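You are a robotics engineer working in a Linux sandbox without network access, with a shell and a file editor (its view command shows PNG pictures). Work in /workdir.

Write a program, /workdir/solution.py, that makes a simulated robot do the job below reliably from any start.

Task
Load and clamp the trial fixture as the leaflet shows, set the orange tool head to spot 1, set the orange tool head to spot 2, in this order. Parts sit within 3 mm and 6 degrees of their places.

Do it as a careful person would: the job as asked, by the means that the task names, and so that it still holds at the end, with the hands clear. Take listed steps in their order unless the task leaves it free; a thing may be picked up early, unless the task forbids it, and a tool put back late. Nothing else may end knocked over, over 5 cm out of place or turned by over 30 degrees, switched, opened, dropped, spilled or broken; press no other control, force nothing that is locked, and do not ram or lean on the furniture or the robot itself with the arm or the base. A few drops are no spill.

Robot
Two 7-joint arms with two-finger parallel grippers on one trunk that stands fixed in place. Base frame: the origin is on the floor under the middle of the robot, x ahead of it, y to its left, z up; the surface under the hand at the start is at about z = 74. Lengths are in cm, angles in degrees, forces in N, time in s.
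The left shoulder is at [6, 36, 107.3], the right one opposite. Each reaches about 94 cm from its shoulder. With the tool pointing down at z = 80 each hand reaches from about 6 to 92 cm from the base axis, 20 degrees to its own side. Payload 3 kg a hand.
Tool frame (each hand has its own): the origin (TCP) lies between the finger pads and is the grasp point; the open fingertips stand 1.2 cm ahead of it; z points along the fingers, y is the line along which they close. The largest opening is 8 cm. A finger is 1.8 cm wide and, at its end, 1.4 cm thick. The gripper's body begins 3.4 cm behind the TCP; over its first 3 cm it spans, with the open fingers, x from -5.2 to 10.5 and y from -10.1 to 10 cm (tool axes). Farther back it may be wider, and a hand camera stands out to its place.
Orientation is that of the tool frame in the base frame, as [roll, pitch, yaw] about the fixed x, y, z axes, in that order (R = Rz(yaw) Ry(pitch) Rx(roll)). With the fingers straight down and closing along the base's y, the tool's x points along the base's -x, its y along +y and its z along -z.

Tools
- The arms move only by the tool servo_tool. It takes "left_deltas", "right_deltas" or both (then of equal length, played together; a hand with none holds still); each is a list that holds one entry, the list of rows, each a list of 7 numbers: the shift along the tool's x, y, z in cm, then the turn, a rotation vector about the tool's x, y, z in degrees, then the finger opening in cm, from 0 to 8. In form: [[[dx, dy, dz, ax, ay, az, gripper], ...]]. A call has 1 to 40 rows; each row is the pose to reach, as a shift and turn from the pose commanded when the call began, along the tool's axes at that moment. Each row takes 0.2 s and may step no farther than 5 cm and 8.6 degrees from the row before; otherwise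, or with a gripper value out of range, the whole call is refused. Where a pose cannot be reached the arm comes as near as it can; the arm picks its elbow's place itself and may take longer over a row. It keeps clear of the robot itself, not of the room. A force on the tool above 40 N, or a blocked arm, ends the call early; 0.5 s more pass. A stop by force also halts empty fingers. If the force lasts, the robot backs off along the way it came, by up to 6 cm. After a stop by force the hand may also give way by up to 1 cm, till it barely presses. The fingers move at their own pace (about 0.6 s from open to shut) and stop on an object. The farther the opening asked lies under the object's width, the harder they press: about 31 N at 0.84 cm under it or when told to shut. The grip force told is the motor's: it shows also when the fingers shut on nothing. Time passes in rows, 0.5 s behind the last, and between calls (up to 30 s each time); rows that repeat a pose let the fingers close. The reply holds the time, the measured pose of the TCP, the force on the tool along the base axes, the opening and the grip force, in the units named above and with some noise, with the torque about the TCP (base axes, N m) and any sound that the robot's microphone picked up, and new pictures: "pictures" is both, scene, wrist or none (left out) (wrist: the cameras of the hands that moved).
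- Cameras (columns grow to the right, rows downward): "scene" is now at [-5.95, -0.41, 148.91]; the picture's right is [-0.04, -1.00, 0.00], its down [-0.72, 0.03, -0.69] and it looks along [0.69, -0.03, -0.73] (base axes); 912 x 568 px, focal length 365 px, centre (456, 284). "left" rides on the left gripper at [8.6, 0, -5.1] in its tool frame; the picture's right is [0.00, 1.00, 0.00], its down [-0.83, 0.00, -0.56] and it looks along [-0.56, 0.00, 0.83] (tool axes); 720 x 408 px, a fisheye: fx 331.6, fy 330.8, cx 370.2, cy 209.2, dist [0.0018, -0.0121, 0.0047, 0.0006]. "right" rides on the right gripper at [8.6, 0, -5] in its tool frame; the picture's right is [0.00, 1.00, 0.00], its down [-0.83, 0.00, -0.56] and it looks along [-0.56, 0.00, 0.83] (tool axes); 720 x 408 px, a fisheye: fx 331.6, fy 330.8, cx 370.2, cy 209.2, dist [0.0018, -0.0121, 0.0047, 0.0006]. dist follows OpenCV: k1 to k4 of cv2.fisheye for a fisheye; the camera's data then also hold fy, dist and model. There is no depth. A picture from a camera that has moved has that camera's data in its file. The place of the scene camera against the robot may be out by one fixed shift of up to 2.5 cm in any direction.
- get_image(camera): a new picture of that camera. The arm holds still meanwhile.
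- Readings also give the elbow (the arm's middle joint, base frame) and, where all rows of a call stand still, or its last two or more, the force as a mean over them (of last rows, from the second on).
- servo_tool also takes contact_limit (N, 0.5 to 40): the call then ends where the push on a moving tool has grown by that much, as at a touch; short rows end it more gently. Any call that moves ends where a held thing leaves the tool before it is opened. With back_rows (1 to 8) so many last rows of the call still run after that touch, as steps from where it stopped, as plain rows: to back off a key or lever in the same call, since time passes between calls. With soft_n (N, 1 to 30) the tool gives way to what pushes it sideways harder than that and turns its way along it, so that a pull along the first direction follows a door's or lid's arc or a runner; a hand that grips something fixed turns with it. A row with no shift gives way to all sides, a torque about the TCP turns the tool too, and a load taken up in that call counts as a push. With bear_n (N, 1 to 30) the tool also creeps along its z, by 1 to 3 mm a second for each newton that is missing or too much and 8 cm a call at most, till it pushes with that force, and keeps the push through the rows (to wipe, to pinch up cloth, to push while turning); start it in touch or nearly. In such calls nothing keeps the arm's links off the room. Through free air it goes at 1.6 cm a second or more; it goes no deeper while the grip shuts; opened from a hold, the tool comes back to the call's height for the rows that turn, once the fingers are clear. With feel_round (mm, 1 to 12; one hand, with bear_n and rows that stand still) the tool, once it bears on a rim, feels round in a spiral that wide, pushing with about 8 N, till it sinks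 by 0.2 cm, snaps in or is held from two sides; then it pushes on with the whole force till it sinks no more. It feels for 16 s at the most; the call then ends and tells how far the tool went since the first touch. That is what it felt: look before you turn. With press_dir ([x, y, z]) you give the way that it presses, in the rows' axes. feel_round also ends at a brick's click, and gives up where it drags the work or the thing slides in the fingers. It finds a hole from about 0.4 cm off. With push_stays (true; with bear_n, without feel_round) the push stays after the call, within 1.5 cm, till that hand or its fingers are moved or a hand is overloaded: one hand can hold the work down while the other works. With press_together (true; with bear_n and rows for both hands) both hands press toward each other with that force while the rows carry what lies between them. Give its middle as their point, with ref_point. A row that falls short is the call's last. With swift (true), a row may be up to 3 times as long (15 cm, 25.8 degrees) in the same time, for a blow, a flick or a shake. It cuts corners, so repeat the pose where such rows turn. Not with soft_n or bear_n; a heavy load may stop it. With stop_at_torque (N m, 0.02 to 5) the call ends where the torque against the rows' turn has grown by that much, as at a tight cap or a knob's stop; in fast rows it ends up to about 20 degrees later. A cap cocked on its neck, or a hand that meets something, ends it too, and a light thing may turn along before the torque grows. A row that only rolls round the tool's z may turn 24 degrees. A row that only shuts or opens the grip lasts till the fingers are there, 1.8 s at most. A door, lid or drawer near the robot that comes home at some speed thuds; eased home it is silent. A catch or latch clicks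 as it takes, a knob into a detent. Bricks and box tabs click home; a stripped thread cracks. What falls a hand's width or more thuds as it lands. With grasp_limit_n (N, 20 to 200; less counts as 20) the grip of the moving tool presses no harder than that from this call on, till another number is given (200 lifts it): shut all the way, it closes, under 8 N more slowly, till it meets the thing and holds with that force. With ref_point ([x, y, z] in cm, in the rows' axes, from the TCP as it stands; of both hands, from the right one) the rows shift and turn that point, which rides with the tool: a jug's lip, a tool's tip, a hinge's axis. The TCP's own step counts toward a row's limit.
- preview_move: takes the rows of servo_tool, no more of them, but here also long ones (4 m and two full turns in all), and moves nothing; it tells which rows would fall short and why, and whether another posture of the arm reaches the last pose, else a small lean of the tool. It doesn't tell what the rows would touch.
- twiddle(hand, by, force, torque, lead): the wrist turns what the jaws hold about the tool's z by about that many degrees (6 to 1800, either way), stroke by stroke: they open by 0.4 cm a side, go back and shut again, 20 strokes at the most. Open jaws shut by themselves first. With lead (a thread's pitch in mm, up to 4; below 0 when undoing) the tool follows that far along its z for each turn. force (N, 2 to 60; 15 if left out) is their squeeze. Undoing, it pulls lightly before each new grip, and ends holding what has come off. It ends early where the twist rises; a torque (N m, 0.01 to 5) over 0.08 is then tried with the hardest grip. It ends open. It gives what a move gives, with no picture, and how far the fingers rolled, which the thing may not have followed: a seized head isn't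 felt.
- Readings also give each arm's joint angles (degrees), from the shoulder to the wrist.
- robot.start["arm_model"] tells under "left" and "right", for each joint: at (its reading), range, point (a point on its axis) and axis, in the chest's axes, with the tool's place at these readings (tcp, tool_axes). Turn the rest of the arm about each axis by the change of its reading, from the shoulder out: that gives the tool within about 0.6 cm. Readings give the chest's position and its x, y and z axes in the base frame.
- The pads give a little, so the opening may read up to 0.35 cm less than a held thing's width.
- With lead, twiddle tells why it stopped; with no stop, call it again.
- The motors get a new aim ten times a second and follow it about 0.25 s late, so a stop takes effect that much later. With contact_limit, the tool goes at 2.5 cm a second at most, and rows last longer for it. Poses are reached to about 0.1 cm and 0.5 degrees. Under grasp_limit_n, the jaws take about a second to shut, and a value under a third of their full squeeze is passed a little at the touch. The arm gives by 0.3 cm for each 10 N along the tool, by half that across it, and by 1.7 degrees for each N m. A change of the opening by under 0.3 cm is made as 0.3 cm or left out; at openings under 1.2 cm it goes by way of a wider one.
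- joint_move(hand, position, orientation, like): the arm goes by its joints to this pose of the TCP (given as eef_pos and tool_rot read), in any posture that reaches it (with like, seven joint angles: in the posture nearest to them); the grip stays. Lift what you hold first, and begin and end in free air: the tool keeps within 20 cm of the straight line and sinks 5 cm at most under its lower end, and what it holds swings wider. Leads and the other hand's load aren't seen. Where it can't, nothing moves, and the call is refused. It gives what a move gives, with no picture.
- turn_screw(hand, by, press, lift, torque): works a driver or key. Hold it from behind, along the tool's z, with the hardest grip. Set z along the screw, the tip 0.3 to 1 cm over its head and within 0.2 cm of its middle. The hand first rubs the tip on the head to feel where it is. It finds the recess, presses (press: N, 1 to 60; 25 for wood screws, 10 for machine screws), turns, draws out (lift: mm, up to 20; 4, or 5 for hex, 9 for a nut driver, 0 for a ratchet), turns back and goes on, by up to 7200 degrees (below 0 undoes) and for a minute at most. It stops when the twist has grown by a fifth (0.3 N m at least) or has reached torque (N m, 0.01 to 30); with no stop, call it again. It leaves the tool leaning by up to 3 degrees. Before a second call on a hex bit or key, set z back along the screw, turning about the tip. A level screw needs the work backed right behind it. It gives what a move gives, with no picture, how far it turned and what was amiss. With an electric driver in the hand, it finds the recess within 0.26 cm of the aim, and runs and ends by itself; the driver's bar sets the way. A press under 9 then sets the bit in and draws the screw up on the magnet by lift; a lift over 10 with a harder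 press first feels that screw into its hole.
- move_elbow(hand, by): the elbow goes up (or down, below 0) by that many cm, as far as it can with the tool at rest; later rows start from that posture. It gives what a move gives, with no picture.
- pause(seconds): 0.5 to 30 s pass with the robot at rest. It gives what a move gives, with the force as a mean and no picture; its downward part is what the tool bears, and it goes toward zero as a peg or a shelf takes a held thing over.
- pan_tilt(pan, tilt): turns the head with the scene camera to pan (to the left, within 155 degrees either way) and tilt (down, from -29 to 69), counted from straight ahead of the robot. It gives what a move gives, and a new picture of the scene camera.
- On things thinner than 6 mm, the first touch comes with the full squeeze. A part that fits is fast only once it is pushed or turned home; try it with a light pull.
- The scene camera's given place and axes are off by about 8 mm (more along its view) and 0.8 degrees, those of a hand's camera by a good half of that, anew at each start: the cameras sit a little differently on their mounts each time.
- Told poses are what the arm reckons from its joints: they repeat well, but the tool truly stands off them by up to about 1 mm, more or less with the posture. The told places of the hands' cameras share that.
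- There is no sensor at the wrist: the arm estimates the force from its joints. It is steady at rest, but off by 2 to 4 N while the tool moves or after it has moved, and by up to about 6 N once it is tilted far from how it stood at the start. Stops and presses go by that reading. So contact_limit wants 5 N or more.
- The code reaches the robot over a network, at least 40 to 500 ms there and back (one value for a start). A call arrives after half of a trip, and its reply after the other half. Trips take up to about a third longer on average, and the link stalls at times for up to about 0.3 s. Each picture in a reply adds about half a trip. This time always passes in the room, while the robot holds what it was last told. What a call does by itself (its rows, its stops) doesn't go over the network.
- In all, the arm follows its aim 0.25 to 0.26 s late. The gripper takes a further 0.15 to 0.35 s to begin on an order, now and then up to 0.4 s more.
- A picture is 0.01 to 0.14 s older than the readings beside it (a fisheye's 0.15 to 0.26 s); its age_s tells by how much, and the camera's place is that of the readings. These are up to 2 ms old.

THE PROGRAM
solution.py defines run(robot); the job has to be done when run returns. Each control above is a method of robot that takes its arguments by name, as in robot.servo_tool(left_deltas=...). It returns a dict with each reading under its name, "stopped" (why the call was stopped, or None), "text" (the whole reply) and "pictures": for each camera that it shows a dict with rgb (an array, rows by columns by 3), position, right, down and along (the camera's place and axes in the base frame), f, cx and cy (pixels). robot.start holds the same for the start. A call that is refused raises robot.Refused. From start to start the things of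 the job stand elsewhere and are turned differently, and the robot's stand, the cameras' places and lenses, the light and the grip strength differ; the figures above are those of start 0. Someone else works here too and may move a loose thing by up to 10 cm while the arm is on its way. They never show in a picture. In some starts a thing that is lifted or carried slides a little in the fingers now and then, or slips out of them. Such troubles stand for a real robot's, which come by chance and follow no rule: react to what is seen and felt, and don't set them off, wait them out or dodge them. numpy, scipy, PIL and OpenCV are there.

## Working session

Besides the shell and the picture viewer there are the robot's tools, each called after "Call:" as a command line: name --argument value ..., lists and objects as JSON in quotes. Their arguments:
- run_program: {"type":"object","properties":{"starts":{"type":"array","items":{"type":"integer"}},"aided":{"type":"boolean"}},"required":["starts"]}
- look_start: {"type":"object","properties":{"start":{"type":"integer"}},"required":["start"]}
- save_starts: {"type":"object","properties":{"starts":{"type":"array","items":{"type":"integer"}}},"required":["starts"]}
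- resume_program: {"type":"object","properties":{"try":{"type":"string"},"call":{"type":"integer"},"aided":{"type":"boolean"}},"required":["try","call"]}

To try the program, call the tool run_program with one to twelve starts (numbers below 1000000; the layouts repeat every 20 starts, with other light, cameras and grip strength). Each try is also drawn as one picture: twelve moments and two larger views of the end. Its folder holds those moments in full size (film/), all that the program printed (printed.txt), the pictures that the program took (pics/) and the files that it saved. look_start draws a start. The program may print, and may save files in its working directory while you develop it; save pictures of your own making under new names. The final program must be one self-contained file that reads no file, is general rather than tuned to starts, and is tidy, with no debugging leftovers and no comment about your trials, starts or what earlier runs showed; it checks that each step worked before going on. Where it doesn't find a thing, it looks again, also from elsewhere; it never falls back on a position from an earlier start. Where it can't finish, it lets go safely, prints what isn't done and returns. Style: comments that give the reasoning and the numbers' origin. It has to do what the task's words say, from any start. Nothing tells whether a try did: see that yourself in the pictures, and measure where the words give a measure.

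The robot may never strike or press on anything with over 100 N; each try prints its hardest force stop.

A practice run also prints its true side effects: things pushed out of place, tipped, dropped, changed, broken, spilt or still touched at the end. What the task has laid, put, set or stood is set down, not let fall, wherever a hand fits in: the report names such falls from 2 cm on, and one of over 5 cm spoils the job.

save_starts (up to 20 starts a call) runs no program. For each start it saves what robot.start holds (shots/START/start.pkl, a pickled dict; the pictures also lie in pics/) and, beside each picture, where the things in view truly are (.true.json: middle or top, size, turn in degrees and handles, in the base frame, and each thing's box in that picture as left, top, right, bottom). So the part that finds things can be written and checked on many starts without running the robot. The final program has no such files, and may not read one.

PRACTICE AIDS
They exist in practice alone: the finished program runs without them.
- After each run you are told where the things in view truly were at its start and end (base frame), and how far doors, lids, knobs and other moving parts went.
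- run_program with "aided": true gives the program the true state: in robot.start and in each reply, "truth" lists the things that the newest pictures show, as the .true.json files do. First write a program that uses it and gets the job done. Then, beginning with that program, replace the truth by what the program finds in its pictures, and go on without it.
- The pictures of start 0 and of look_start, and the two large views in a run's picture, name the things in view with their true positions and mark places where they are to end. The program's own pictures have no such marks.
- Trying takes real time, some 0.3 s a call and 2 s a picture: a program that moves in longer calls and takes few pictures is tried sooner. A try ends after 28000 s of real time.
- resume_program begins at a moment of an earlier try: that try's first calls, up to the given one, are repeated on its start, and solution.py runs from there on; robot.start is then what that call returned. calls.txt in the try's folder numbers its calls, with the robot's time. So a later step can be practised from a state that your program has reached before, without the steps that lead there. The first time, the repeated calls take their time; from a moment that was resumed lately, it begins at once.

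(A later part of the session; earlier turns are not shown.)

```bash
cd /workdir && cat src/f_job.py
```

```text
# ---------------------------------------------------------------------------------- the job

class Job(Survey):
    """The steps of the task. Each checks its own result and raises Failed if that is amiss."""

    def __init__(self, robot):
        super().__init__(robot)
        self.tried = []  # the stances taken so far: after a setback, another is preferred

    def prepare(self):
        self.spot_fixture()
        self.overview = self.survey()
        self.at_first = [Part(part.kind, part.pose) for part in self.loose]

    def fixture_in(self, view, place, *held):
        """The fixture's pose as one picture has it, which takes in the arm's error just there."""
        return refine(FIXTURE, self.origin, [view], [0.1, 0.1, 0.06, 0.04, 0.04, 0.1],
                      [*self.things(FIXTURE), *held], about=place)

    def options(self, part, at_goal, fans=((0,), (-16, 16), (-48, -32, 32, 48))):
        """Ways to pick a part up: cost, part, hand, grasp and stance.

        Each time that the part will have to be set down on its way costs 100.
        """
        kind, options = part.kind, []
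        if lean_of(part.pose) < 8:
            skews = (0, -12, 12, -24, 24, -36, 36) if kind is BRACKETS else (0,)
            for key, stance in self.stances(part, part.pose, kind.grasps, skews).items():
                options.append((stance.cost + at_goal.get(key, [100])[0], part, *key, stance))
        for turns in fans:
            for key, stance in self.pinches(part, turns).items() if not options else ():
                stands = footing(kind, inv(key[1].pose)) is not None
                options.append((stance.cost + (100 if stands else 200), part, *key, stance))
        return options

    def dislodge(self, part):
        """Draw a part that no grasp fits out of its corner, if that can be done; then forget it."""
        def merit(drag):
            moved = Part(part.kind, drag[2] @ part.pose)
            costs = [option[0] for option in self.options(moved, {}, [(0,)])]
            return norm(drag[2][:3, 3]) - min(costs, default=300)

        self.forget(part)
        best = max(self.drags(part), key=merit, default=None) if part.kind.small else None
        if best:
            hand, pose, shift = best
            dbg('drag', hand.name, pose[:3, 3], pose[:3, 2], shift[:3, 3], merit(best))
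            self.approach(hand, raised(pose, 3), 0)
            hand.lower(raised(pose, -0.5), 0.3)
            hand.press(hand.line(hand.pose, shift @ hand.pose, 0.5), bear_n=7)
            hand.move(raised(hand.pose, 1.5), step=1)
            self.lost[part.kind][0] = shift @ part.pose

    def choose(self, kind, goal):
        """The best option to serve a goal. A part that fell on the fixture is taken first."""
        at_goal = self.stances(Part(kind, goal), goal, kind.grasps)
        parts = [part for part in self.loose if part.kind is kind]
        parts = [part for part in parts if self.on_fixture(part.pose)] or parts
        options = [option for part in parts for option in self.options(part, at_goal)]
        if not options:
            for part in parts:
                self.dislodge(part)
            raise Failed(f"no {kind.name} is found where a hand can take it")
        best = min(options, key=lambda option: option[0] + 3 * sum(
            near(option[-1].pose, pose, 0.5, 8) for pose in self.tried))
        self.tried.append(best[-1].pose)
        dbg('choose', kind.name, best[0], best[2].name, best[3].pose[:3, 3], best[4].pose[:3, 3], 'yaw', yaw_of(best[4].pose), 'tilt', np.degrees(np.arcsin(best[4].pose[2, 0])), best[4].opening)
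        return best[1:]

    def pick(self, part, hand, grasp, stance):
        seen = Part(part.kind, part.pose)
        self.approach(hand, backed(stance.pose, stance.way, 7), stance.opening)

        def aim(span):
            if not self.confirm(part, [hand.view()], span):
                raise Failed(f"the {part.kind.name} is no longer where it was")
            turn = untwist(part.pose @ inv(seen.pose))[5]
            return frame(*part.middle[:2], yaw=turn) @ frame(*-seen.middle[:2]) @ stance.pose

        # Someone may move the part at any time, so it is measured again up to the last moment.
        hand.move(backed(aim(1.2), stance.way, 2), step=2)
        pose = aim(0.4)
        left = hand.lower(pose, 0.5)
        if left < 0.3:
            hand.set_fingers(0)
        # The pads give a little. A fallen part may stay askew, and so seem wider than it is.
        under, over = (0.3, 0.15) if grasp in part.kind.grasps else (0.6, 0.6)
        fits = -min(under, 0.6 * grasp.width) < hand.width - grasp.width < over
        if left >= 0.3 or hand.reply["stopped"] or not fits:
            hand.set_fingers(stance.opening)
            hand.move(backed(pose, stance.way, 2), backed(pose, stance.way, 7), step=1.5)
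            self.forget(part)
            raise Failed(f"the {part.kind.name} did not come between the fingers as it should")
        self.loose.remove(part)
        # The pads centre the part and square it up; along them it stays where it was.
        drift = untwist(inv(hand.pose) @ pose) * [1, 0, 1, 0, 1, 0]
        hand.part, hand.grasp, hand.hold = part, grasp, twist(drift) @ inv(grasp.pose)
        hand.move(backed(hand.pose, UP, 0), step=0.6)
        if stance.way is not UP:
            hand.move(backed(pose, stance.way, 7), step=1)

    def measure_hold(self, hand):
        """See how the part sits in the fingers, where it can slide and swivel between the pads."""
        view, part = hand.view(), hand.part
        if not hand.holds():
            raise Failed(f"the {part.kind.name} has slipped out")
        kind, shape, views = part.kind, part.shape, [view]
        same = refine(shape, hand.pose @ hand.hold, views, [0.03, 0.03, 0.03, 0.2, 0.2, 0.3],
                      about=hand.pose)
        # A part slides down by its weight. Of a small one, a single picture cannot tell a slide
        # along the line of sight, so only large ones are also searched for along the pads.
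        plumb = tool(*hand.pose[:3, 3], yaw_of(hand.pose))
        along = 0.15 if kind.small else 1
        starts = [hand.pose @ frame(pitch=swivel) @ hand.hold for swivel in range(-24, 25, 4)]
        slid = scan(shape, starts, views, [], 1.2, 0.08, (plumb[:3, [0, 2]] * [along, 1]).T)
        slid = refine(shape, slid, views, [0.2 * along, 0.03, 0.2, 0.2, 3, 0.3], about=plumb)
        scores = [agreement(shape, pose, views) for pose in (same, slid)]
        dbg('hold same', untwist(inv(hand.pose) @ same @ inv(hand.hold)), scores[0], 'slid', untwist(inv(hand.pose) @ slid @ inv(hand.hold)), scores[1])
        part.pose = slid if scores[1] > scores[0] + 0.08 else same  # freedom gains a bit
        if agreement(shape, part.pose, views, crosswise=kind is MEMBERS) < 0.6 * kind.proof:
            self.set_aside(hand)
            raise Failed(f"the {kind.name} is not made out between the fingers")
        hand.hold = inv(hand.pose) @ part.pose
        return view

    def stance_at(self, hand, goal):
        """The tool pose that brings the held part to a goal, or None."""
        # Of the grasps for fallen parts, only those on a flat wall hold one square enough.
        if hand.grasp not in hand.part.kind.grasps and (hand.part.kind.small or hand.width > 6):
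            return None
        grasp = Grasp(inv(hand.hold), hand.grasp.width)
        stance = self.stances(hand.part, goal, [grasp]).get((hand, grasp))
        return stance.pose if stance else None

    def release(self, hand):
        """Let go of the held part, which counts as lost till it is seen again."""
        hand.part.pose = hand.pose @ hand.hold
        self.forget(hand.part)
        hand.part = None
        hand.set_fingers(hand.grasp.opening(), lift=0.2)  # which takes the push off the fingertips
        hand.move(raised(hand.pose, 1), raised(hand.pose, 5.8), step=2)

    def take_up(self):
        """Sort out what a setback has left in the hands. Returns the hand that holds a part."""
        for hand in self.hands:
            if hand.part and not hand.holds():
                self.forget(Part(hand.part.kind, hand.pose @ hand.hold))
                hand.part = None
            elif hand.part and hand.reply["stopped"] and clearance(
                    hand.part.kind.skin, [hand.pose @ hand.hold], self.things())[0] < 0.5:
                self.release(hand)  # it has caught on something, which is not to be forced
        return next((hand for hand in self.hands if hand.part), None)

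    def free_places(self, kind):
        """Points on bare bench with room for a part and a hand, those in easiest reach first."""
        radius = min(5, norm(kind.size[:2]) / 2)
        wood, grid = plan_view(self.overview, self.things(), WOOD, self.origin[:3, 3], 50, 1)
        # Closing the gaps counts in the places where parts lay when the pictures were taken.
        bench = cv2.morphologyEx((wood > 0.3).astype(np.uint8), cv2.MORPH_CLOSE, np.ones((9, 9)))
        inside = cv2.distanceTransform(bench, cv2.DIST_L2, 3) > radius + 4
        places = [frame(*point[:2], TABLE_Z) for point in grid[::3, ::3][inside[::3, ::3]]]
        ring = np.vstack([circle(0, 0, 1, r, 16) for r in np.arange(0, radius + 4.5)])
        room = clearance(ring, places, self.things()) if places else []
        return sorted((place for place, free in zip(places, room) if free > 0.95),
                      key=lambda place: max(abs(hand.polar(place)[0] - 45) for hand in self.hands))

    def set_aside(self, hand, goal=None):
        """Set the held part on the bench, where and as a new grasp best takes it to the goal.

        If the hand cannot tilt far enough to stand it up, it is laid down as it lay before.
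        """
        part, kind = hand.part, hand.part.kind
        at_goal = {} if goal is None else self.stances(part, goal, kind.grasps)
        over = footing(kind, hand.hold)
        stands = over is not None
        if not stands:
            over = resting(hand.pose, apply(hand.hold, part.shape.corners))
        things, options = self.things(), []
        for place, yaw in itertools.product(self.free_places(kind)[:60:3], range(0, 360, 30)):
            pose = place @ frame(yaw=yaw) @ over
            lies = pose @ hand.hold
            if (clearance(kind.skin, [lies], things, floor=0)[0] > 2
                    and elbow_room(pose, 7, things) > 0.3 and self.gets_to(hand, pose)):
                if stands:
                    lies = frame(*lies[:2, 3], TABLE_Z, yaw_of(lies))
                onward = [option[0] for option in self.options(Part(kind, lies), at_goal, [(0,)])]
                options.append((min(onward, default=300) + hand.strain(pose), pose, lies))
                if len(options) > 40 or options[-1][0] < 3 + len(options) / 4 or goal is None:
                    break
        if not options:
            raise Failed(f"there is no room to set the {kind.name} down")
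        _, pose, lies = min(options, key=lambda option: option[0])
        dbg('aside', _, pose[:3, 3], yaw_of(pose), lean_of(pose @ hand.hold), len(options))
        self.travel(hand, raised(pose, 3))
        hand.move(raised(pose, 1), step=1.5)
        hand.lower(raised(pose, -0.1), 0.15)
        self.release(hand)
        if hand.grasp in kind.grasps:  # then it stands just where it was put
            self.loose.append(Part(kind, lies))

    def by_lane(self, hand, seat, stance):
        """The detour that brings a small part in from the right along the lane behind the bar.

        There a hand can get at it again, whereas it would wedge among the clamps and studs.
        """
        start, y = apply(inv(self.origin), hand.pose[:3, 3])[1], seat[1, 3]
        shifts = [frame(*self.origin[:3, :3] @ [LANE[0], dy, 0]) for dy in (LANE[1] - y, -2)]
        passes = hand.part.kind.small and start < STUDS[-1] - 1 < y
        return shifts if passes and hand.reaches(*(shifts @ raised(stance, 8))) else []

    def insert(self, hand, seat, stance):
        """Aim the held part at its seat and lower it home."""
        part = hand.part
        seat = inv(self.origin) @ stance @ hand.hold  # the same seat, turned as the hand has it
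        self.travel(hand, raised(stance, 4), self.by_lane(hand, seat, stance))
        for width in (3, 5, 7):
            for _ in range(3):
                view = self.measure_hold(hand)
                stance = self.fixture_in(view, self.origin @ seat, part) @ seat @ inv(hand.hold)
                dbg('aim', stance[:3, 3], *gap(hand.pose, raised(stance, 4)))
                if near(hand.pose, raised(stance, 4), 0.5, 3):
                    break
                hand.move(raised(stance, 4), step=1)
            hand.move(raised(stance, 2.5), step=0.8)
            left = hand.lower(raised(stance, -0.1), 0.25)
            if left > 0.3 and hand.holds():
                hand.press([hand.pose] * 3, bear_n=10, feel_round=width)
                left = hand.pose[2, 3] - stance[2, 3]
            dbg('left', left, hand.pose[:3, 3] - stance[:3, 3])
            if left < 0.3 or not hand.holds():
                self.release(hand)
                return
            hand.move(raised(hand.pose, 4 - left), step=0.8)
        self.set_aside(hand)
        raise Failed(f"the {part.kind.name} does not go home")

    def check_seat(self, kind, seat, views):
        """Count a part as loaded if a picture shows it safely within 3 mm and 6 degrees."""
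        for view in views:
            goal = self.fixture_in(view, self.origin @ seat) @ seat
            _, pose = self.match(kind, [goal], [view], self.things(), 0.12, SEATED)
            score = agreement(kind.shape, pose, [view], self.things())
            dbg('seat', untwist(inv(goal) @ pose), score)
            if score > kind.proof and near(goal, pose, 0.25, 4.5):
                self.loaded.append(Part(kind, self.origin @ seat))
                del self.lost[kind][0]
                return True
        return False

    def load(self, kind, seat):
        """Bring one part into its seat, carrying on from wherever the last attempt broke off."""
        goal = self.origin @ seat
        for _ in range(4):  # a part may need to be set down to change the grasp or the hand
            hand = self.take_up()
            if hand is None:
                if self.missing(kind):
                    fell_near = any(norm((pose - goal)[:2, 3]) < 4 for pose in self.lost[kind][:1])
                    if fell_near and self.check_seat(kind, seat, self.look_around(goal[:3, 3], 18)):
                        return
                    self.search(kind)
                part, hand, grasp, stance = self.choose(kind, goal)
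                self.pick(part, hand, grasp, stance)
            stance = self.stance_at(hand, goal)
            if stance is None:
                self.set_aside(hand, goal)
                continue
            self.insert(hand, seat, stance)
            views = itertools.chain([hand.view()], self.look_around(goal[:3, 3], 18))
            if not self.check_seat(kind, seat, views):
                raise Failed(f"the {kind.name} is not seen in its seat")
            return
        raise Failed(f"no grasp takes the {kind.name} to its seat")

    def hand_for(self, path):
        able = [hand for hand in self.hands if hand.reaches(*path)]
        if not able:
            raise Failed("it is out of reach")
        return min(able, key=lambda hand: max(map(hand.strain, path)))

    def take_hold(self, hand, pose, width):
        """Come down on a handle of this width and grip it."""
        self.approach(hand, raised(pose, 4), width + 2)
        if hand.lower(pose, 0.5) < 0.5:
            hand.set_fingers(0)
        if abs(hand.width - width) > 0.4:
            self.let_go(hand, width)
            raise Failed("the fingers missed the handle")

    def let_go(self, hand, width):
        hand.set_fingers(width + 2)
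        hand.move(raised(hand.pose, 6), step=2)

    def shut_clamp(self, y):
        """Pinch the red grip 6.8 cm from the pivot and swing it up, a little past its catch."""
        # The grip swivels between the pads, so the hand need only follow a part of the turn.
        yaw = yaw_of(self.origin)
        arc = [tool(*apply(self.lever(y, angle), [0, 0, 6.8]), yaw, 25 - 0.3 * angle)
               for angle in np.linspace(self.clamps[y], -2, 20)]
        hand = self.hand_for(arc[::6])
        self.take_hold(hand, arc[0], 1.6)
        hand.servo(arc + arc[-1:])
        self.let_go(hand, 1.6)
        self.clamps[y] = 0
        views = [self.look(hand, self.lever(y, 0)[:3, 3], 22, -50 * hand.side, 5)]
        scores = {angle: agreement(LEVER, self.lever(y, angle), views, self.things(LEVER))
                  for angle in range(0, 90, 2)}
        self.clamps[y] = max(scores, key=scores.get)
        dbg('clamp', self.clamps[y], np.array(list(scores.values()))[:8])
        if self.clamps[y] > 2:
            raise Failed("the clamp is not shut")

    def set_head(self, y):
        """Slide the tool head by its knob into the detent of a spot, and leave it there."""
        start, end = (self.origin @ tool(KNOB[0], at, KNOB[1]) for at in (self.head, y))
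        hand = self.hand_for([start, end])
        self.take_hold(hand, start, 2.2)
        hand.servo(hand.line(hand.pose, end, 1.0) + [end] * 2)
        self.head = apply(inv(self.origin), hand.pose[:3, 3])[1]
        self.let_go(hand, 2.2)
        view = self.look(hand, apply(self.origin, [2, self.head, 8]), 26, yaw_of(self.origin), -5)
        origin = self.fixture_in(view, self.origin @ frame(y=y))
        pose = refine(TOOL_HEAD, origin @ frame(y=self.head), [view],
                      [0.01, 0.5, 0.01, 0.01, 0.01, 0.01], self.things(TOOL_HEAD), about=origin,
                      reaches=(8, 5, 3, 2, 1.2))
        dbg('head', self.head, apply(inv(origin), pose[:3, 3])[1], agreement(TOOL_HEAD, pose, [view]))
        self.head = apply(inv(origin), pose[:3, 3])[1]
        if abs(self.head - y) > 0.25:
            raise Failed(f"the tool head stands {abs(self.head - y):.1f} cm off the spot")

    def withdraw(self):
        """Set down whatever is still held, and take the hands clear."""
        holder = self.take_up()
        if holder:
            self.set_aside(holder)
        for hand in self.hands:
            if hand.opening == 0:
                self.let_go(hand, min(hand.width, 6))
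        self.park(*self.hands)


def attempt(robot, name, step, *arguments):
    """Try a step several times: parts get moved, slide and slip. Returns whether it worked."""
    for _ in range(6):
        try:
            step(*arguments)
            return True
        except (Failed, robot.Refused) as setback:
            print(f"{name}: {setback}")
    return False


def run(robot):
    job = Job(robot)
    steps = [("find the fixture and the parts", job.prepare)]
    for kind in (PINS, MEMBERS, BRACKETS, NUTS):
        steps += [(f"load {kind.name} {number}", job.load, kind, seat)
                  for number, seat in enumerate(kind.seats, 1)]
    steps += [(f"shut clamp {number}", job.shut_clamp, y) for number, y in enumerate(SPOTS, 1)]
    steps += [(f"set the tool head to spot {number}", job.set_head, y)
              for number, y in enumerate(SPOTS, 1)]
    while steps and attempt(robot, *steps[0]):
        del steps[0]
    attempt(robot, "take the hands clear", job.withdraw)
    print("Not done: " + ", ".join(step[0] for step in steps) if steps else "The job is done.")
```

```bash
cd /workdir && grep -n '#' runs/029_start263/log.txt | awk '$3>=168 && $3<=180 || $3>=202 && $3<=212' | cut -c1-260; cat show.py; ls runs/029_start263/film
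```

```text
350:   # 168 439.5 r [61.5, -36.5, 85.9] [180.0, 0.0, -141.0] w 3.29 f [0.8, 1.6, 0.4] j [-13, 21, 12, 126, -8, 34, -34] pictures=wrist  
352:   # 169 441.2 r [61.42, -36.46, 80.98] [180.0, -0.2, -143.2] w 3.29 f [-0.4, 1.0, -0.1] j [-13, 27, 11, 126, -11, 28, -30]  
353:   # 170 442.1 r [61.42, -36.47, 80.99] [180.0, -0.2, -143.2] w 3.29 f [-0.4, 1.0, -0.1] j [-13, 27, 11, 126, -11, 28, -30] pictures=wrist  
355:   # 171 444.5 r [61.49, -36.46, 77.78] [-179.8, 0.2, -142.1] w 3.29 f [-1.1, 1.9, 1.2] j [-12, 32, 10, 125, -13, 24, -29] contact_limit=6  
356:   # 172 446.1 r [61.48, -36.42, 77.77] [179.8, 0.5, -142.1] w 1.84 f [-0.1, 1.9, 0.8] j [-12, 32, 11, 125, -12, 24, -30]  
357:   # 173 447.6 r [61.48, -36.41, 78.85] [179.8, 0.5, -142.2] w 1.84 f [0.3, 3.6, 0.4] j [-13, 30, 11, 125, -12, 26, -30]  
358:   # 174 453.9 r [61.87, -6.88, 83.62] [-179.8, 0.4, -179.9] w 1.84 f [0.3, 0.2, -0.1] j [18, 33, 10, 109, -9, 38, 33]  
359:   # 175 454.8 r [61.87, -6.88, 83.61] [-179.8, 0.4, -179.9] w 1.84 f [0.2, 0.2, -0.1] j [18, 33, 10, 109, -9, 38, 33] pictures=wrist  
362:   # 176 456.5 r [62.07, -6.94, 82.13] [-179.8, 0.4, -179.9] w 1.84 f [-1.5, 0.8, -1.2] j [19, 35, 9, 109, -9, 37, 34]  
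363:   # 177 459.8 r [62.1, -6.91, 79.69] [179.7, 0.3, -179.9] w 1.84 f [-0.7, 0.7, 1.0] j [19, 38, 9, 108, -9, 34, 33] contact_limit=6 stopped in row 12 (right hand): the force on the tool changed by as much as was asked; the commanded pose now lies on the ro
365:   # 178 461.0 r [62.09, -6.93, 79.9] [179.7, 0.3, -179.9] w 3.24 f [-0.7, 1.6, -1.6] j [19, 38, 9, 108, -9, 35, 33]  
366:   # 179 463.0 r [62.09, -6.96, 85.67] [179.7, 0.3, -179.9] w 3.24 f [-2.1, 1.3, -1.1] j [18, 31, 10, 109, -8, 40, 32]  
367:   # 180 463.9 r [62.09, -6.95, 85.66] [179.7, 0.3, -179.9] w 3.24 f [-2.1, 1.2, -1.1] j [18, 31, 10, 109, -8, 40, 32] pictures=wrist  
394:   # 202 529.8 r [54.08, -7.2, 94.46] [180.0, -5.1, -130.0] w 8.0 f [-1.9, 1.1, 0.2] j [-6, 17, 39, 119, -16, 53, -8]  
395:   # 203 530.6 r [54.1, -7.27, 94.46] [180.0, -5.0, -130.0] w 8.0 f [-1.2, 1.0, 0.0] j [-6, 17, 39, 119, -15, 53, -8] pictures=wrist  
397:   # 204 534.8 r [40.09, -56.09, 106.08] [179.9, -0.2, -180.0] w 8.0 f [0.0, 0.5, -1.6] j [-37, -26, 6, 147, 3, 60, -33]  
398:   # 205 538.5 l [62.45, 27.6, 95.26] [179.9, 0.0, 179.9] w 4.21 f [1.5, 2.8, -1.9] j [-18, 14, 27, 121, -8, 47, 14]  
399:   # 206 540.3 l [62.33, 27.59, 93.36] [180.0, -0.1, -179.5] w 4.21 f [-0.7, 0.8, 0.4] j [-17, 15, 26, 122, -10, 44, 16] contact_limit=6 stopped in row 6 (left hand): the force on the tool changed by as much as was asked; the commanded pose now lies on the
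400:   # 207 541.6 l [62.35, 27.59, 93.46] [180.0, 0.0, -179.5] w 4.21 f [-1.9, 1.0, 0.7] j [-17, 15, 26, 122, -10, 45, 16]  
401:   # 208 543.4 l [62.36, 27.56, 99.43] [180.0, 0.0, -179.5] w 4.21 f [1.5, 2.6, 0.0] j [-18, 10, 27, 119, -6, 52, 13]  
403:   # 209 545.6 l [62.29, 27.51, 95.36] [180.0, 0.0, 180.0] w 4.21 f [-0.4, 1.0, 1.3] j [-17, 13, 26, 122, -8, 47, 14]  
404:   # 210 548.3 l [62.29, 27.5, 91.37] [180.0, 0.0, 179.9] w 4.21 f [-0.1, 0.8, 2.1] j [-16, 18, 25, 123, -11, 42, 16] contact_limit=6  
405:   # 211 549.9 l [62.29, 27.49, 91.38] [180.0, 0.0, 179.9] w 2.19 f [0.3, 0.3, 2.0] j [-16, 18, 25, 123, -11, 42, 16]  
406:   # 212 554.9 l [62.3, 8.48, 91.37] [179.9, -0.1, 180.0] w 2.19 f [3.1, 5.6, 0.0] j [0, 27, 28, 109, -17, 48, 37]  click
from dev import *
run=sys.argv[1]; R=records(run); ims=[]
for n in map(int,sys.argv[2:]):
    p=list(R[n][2]['pictures'].values())[0]; im=np.ascontiguousarray(np.clip(p['rgb'][::-1,::-1]*1.25,0,255).astype(np.uint8)); cv2.putText(im,str(n),(4,16),0,.6,(0,255,255),2); ims.append(im)
sheet(ims,2)
00_0s.png
01_28s.png
02_47s.png
03_76s.png
04_134s.png
05_164s.png
06_223s.png
07_265s.png
08_327s.png
09_421s.png
10_499s.png
11_604s.png
```

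View /workdir/runs/029_start263/film.png

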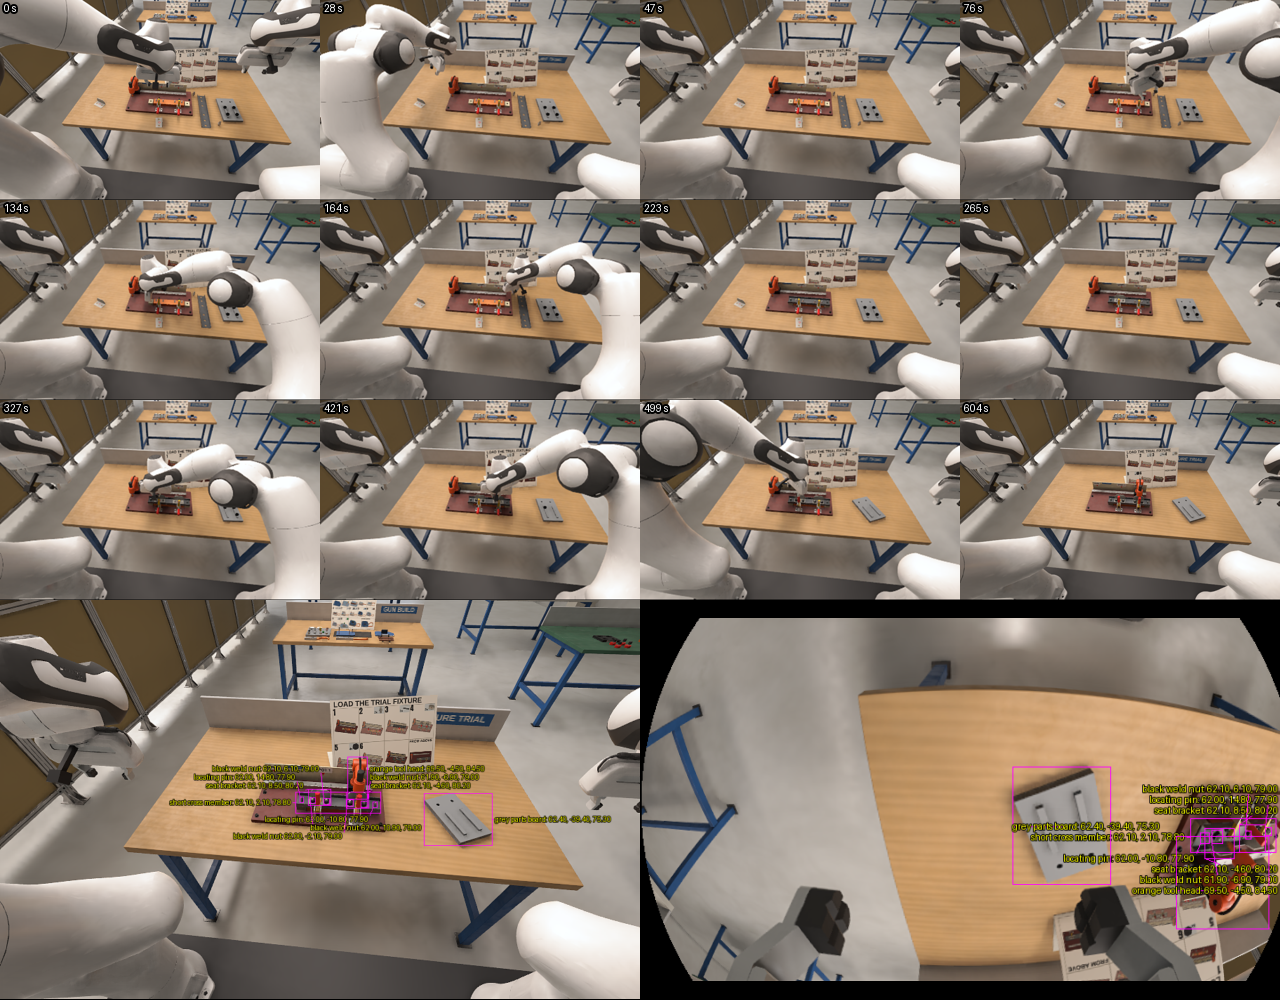

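```bash
cd /workdir && export OMP_NUM_THREADS=1 && python show.py 029_start263 168 170 175 180 && grep -n "def sheet" -A10 dev.py; cat src/d_hand.py
```

```text
20:def sheet(ims,cols,out='pics/a.png'):
21-    h=max(i.shape[0] for i in ims);w=max(i.shape[1] for i in ims)
22-    W=np.zeros((h*((len(ims)+cols-1)//cols),w*cols,3),np.uint8)
23-    for k,i in enumerate(ims): W[k//cols*h:k//cols*h+i.shape[0],k%cols*w:k%cols*w+i.shape[1]]=i
24-    Image.fromarray(W).save(out)
25-def rig(F,a=(85,85),y=25.5):
26-    return [Thing(FIXTURE,F),Thing(TOOL_HEAD,F@frame(y=y))]+[Thing(LEVER,F@frame(CLAMP_PIVOT[0],s,CLAMP_PIVOT[1],pitch=-b)) for s,b in zip(SPOTS,a)]
27-def truth_things(T):
28-    """true poses in my models' frames"""
29-    out={'pin':[],'bracket':[],'nut':[],'cross':[],'board':[]}
30-    for t in T:


# ------------------------------------------------------------------------------------ hands

TOUCH = 6  # the lightest touch that the arm tells from the error of its force reading


class Hand:
    """One arm with its gripper and camera."""

    def __init__(self, robot, name):
        self.robot, self.name = robot, name
        self.side = 1 if name == "left" else -1
        self.home = tool(40, 56 * self.side, 106)  # out of the other arm's way, above all things
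        self.part, self.grasp = None, None         # what it holds, and how it took it
        self.hold = None                           # the part's pose in the tool's frame
        self.knocks = []                           # the poses at which it has met something
        model = robot.start["arm_model"][name]
        chest = frame(*robot.start["chest position"])
        chest[:3, :3] = np.transpose(robot.start["chest axes"])
        self.pivots = apply(chest, model["point"])
        self.axes = np.array(model["axis"]) @ chest[:3, :3].T
        self.model_angles, self.limits = np.array(model["at"]), np.transpose(model["range"])
        self.read(robot.start)
        self.model_pose = self.pose
        self.opening = 8.0
        self.eye = inv(self.pose) @ camera_pose(robot.start["pictures"][name])

    def read(self, reply):
        self.pose = frame(*reply[self.name + "_eef_pos"], *reply[self.name + "_tool_rot"][::-1])
        self.width = reply[self.name + "_grip_width"]
        self.angles = np.array(reply[self.name + "_joint angles"])
        self.reply = reply

    def polar(self, pose):
        """Distance and bearing from the shoulder, and about what the last joint must read."""
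        x, y = pose[:2, 3] - self.pivots[0, :2]
        bearing = np.degrees(np.arctan2(y, x))
        seam = self.limits[:, 6].mean() - 180  # the middle of what the last joint cannot reach
        return np.hypot(x, y), bearing, (self.side * (yaw_of(pose) - bearing) - seam) % 360 + seam

    def strain(self, pose):
        """A cost that grows towards the limits of the arm's reach and of its wrist."""
        distance, _, wrist = self.polar(pose)
        return ((distance - 54) / 22) ** 4 + ((wrist + 25) / 120) ** 2

    def links(self, angles):
        """A point on each joint's axis, the axes, and the tool's pose, at these joint angles."""
        link, pivots, axes = np.eye(4), [], []
        for pivot, axis, turn in zip(self.pivots, self.axes, angles - self.model_angles):
            pivots.append(apply(link, pivot))
            axes.append(link[:3, :3] @ axis)
            joint = twist([0, 0, 0, *axis * turn])
            joint[:3, 3] = pivot - apply(joint, pivot)
            link = link @ joint
        return pivots, axes, link @ self.model_pose

    def posture(self, pose):
        """Joint angles that reach a pose with the elbow up and with room to spare, or None."""
        distance, bearing, wrist = self.polar(pose)
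        if norm(apply(pose, [0, 0, -20.7]) - self.pivots[0]) > 80:  # the wrist is out of reach
            return None
        angles = np.array([-self.side * bearing, np.interp(distance, (30, 60, 80), (5, 30, 65)), 0,
                           np.interp(distance, (30, 60, 80), (165, 115, 55)), 0, 30, wrist])
        for _ in range(30):  # damped Newton steps
            pivots, axes, now = self.links(angles)
            miss = np.r_[pose[:3, 3] - now[:3, 3], untwist(pose @ inv(now))[3:]]
            if norm(miss) < 0.1:
                # The arm will not straighten its elbow beyond 48 degrees, and it swings the elbow
                # out when the wrist comes within 15 degrees of a limit.
                fits = ((angles > self.limits[0] + [10, 10, 10, 46, 15, 15, 15])
                        & (angles < self.limits[1] - [10, 10, 10, 4, 15, 15, 15]))
                return angles if fits.all() else None
            rates = np.c_[np.radians(np.cross(axes, now[:3, 3] - pivots)), axes].T
            step = rates.T @ np.linalg.solve(rates @ rates.T + 1e-3 * np.eye(6), miss)
            angles = angles + step * min(1, 15 / abs(step).max())
        return None

    def reaches(self, *poses):
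        """Whether the arm can take these poses. It keeps away from where it has met something."""
        return all(self.posture(pose) is not None
                   and not any(near(pose, knock, 6, 25) for knock in self.knocks) for pose in poses)

    def line(self, start, end, step):
        """Poses from start to end, turning the way round that the wrist's range allows."""
        (_, bearing0, wrist0), (_, bearing1, wrist1) = self.polar(start), self.polar(end)
        turn = bearing1 - bearing0 + self.side * (wrist1 - wrist0)
        lean = untwist(inv(frame(yaw=turn) @ start) @ end)[3:]
        shift = end[:3, 3] - start[:3, 3]
        count = max(norm(shift) / step, (abs(turn) + norm(lean)) / 8)
        # Half steps at both ends start and stop the load gently.
        shares = np.cumsum([0.5] + [1] * int(count) + [0.5] if count > 0.5 else [1])
        poses = []
        for share in shares / shares[-1]:
            poses.append(frame(yaw=turn * share) @ start @ twist([0, 0, 0, *lean * share]))
            poses[-1][:3, 3] = start[:3, 3] + shift * share
        return poses

    def bend(self, start, end):
        """Corners from start to end that stay within reach, and the poses along that way.

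        A tilted tool swings the wrist outwards as it turns, so the way may have to bend inwards.
        """
        straight = [start, *self.line(start, end, 2.5)]
        if self.reaches(start, end) and not self.reaches(*straight[::2]):
            middle = straight[len(straight) // 2]
            distance, bearing, _ = self.polar(middle)
            for radius in np.linspace(distance, 45, 5)[1:]:
                via = frame(*apply(frame(yaw=bearing), [radius - distance, 0, 0])) @ middle
                path = [start, *self.line(start, via, 2.5), *self.line(via, end, 2.5)]
                if self.reaches(*path[::2]):
                    return [start, via, end], path
        return [start, end], straight

    def servo(self, poses, **options):
        back = inv(self.pose)
        rows = [[*untwist(back @ pose).tolist(), float(self.opening)] for pose in poses]
        self.read(self.robot.servo_tool(**{self.name + "_deltas": [rows]}, **options))

    def move(self, *corners, step=4.5, **options):
        """Go straight from corner to corner; a stop or a shortfall raises Failed."""
        poses = [self.pose]
        for corner in corners:
            if len(poses) == 1 or max(gap(poses[-1], corner)) > 0.05:
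                poses += self.line(poses[-1], corner, step) + [corner]  # the arm lags by a row
        while len(poses) > 1:
            count = 1  # a call takes 40 rows, and a rotation vector is plain up to half a turn
            while count < min(40, len(poses) - 1) and gap(poses[0], poses[count])[1] < 160:
                count += 1
            self.servo(poses[1:count + 1], **options)
            poses = poses[count:]
            distance, angle = gap(self.pose, poses[0])
            stop = self.reply["stopped"]
            if stop and ("force" in stop or "blocked" in stop):
                self.knocks.append(self.pose)
            if stop or distance > 1.0 or angle > 4:
                raise Failed(stop or f"the {self.name} arm fell short of its goal")
            if len(poses) > 1:
                poses.insert(0, self.pose)

    def lower(self, pose, step):
        """Go towards a pose till something is touched. Returns how much height is left."""
        self.servo(self.line(self.pose, pose, step)[:40], contact_limit=TOUCH)
        return self.pose[2, 3] - pose[2, 3]

    def press(self, poses, **options):
        """Go through poses while bearing straight down."""
        self.servo(poses, press_dir=(-self.pose[2, :3]).tolist(), **options)

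    def set_fingers(self, opening, lift=0.0):
        self.opening = opening
        self.servo([raised(self.pose, lift)] * 3)

    def view(self):
        """A picture from the hand's camera, after a still row that lets the arm come to rest."""
        self.servo([self.pose], pictures="wrist")
        return View(self.reply["pictures"][self.name], self.pose @ self.eye,
                    fingers(self.pose, self.width))

    def points(self):
        """Points all over the hand and what it holds, in the tool's frame."""
        held = [apply(self.hold, self.part.kind.skin)] if self.part else []
        return np.vstack([PALM_SKIN, finger_points(max(self.opening, self.width)), *held])

    def holds(self):
        return self.part is not None and self.width > 0.4 * self.grasp.width
```

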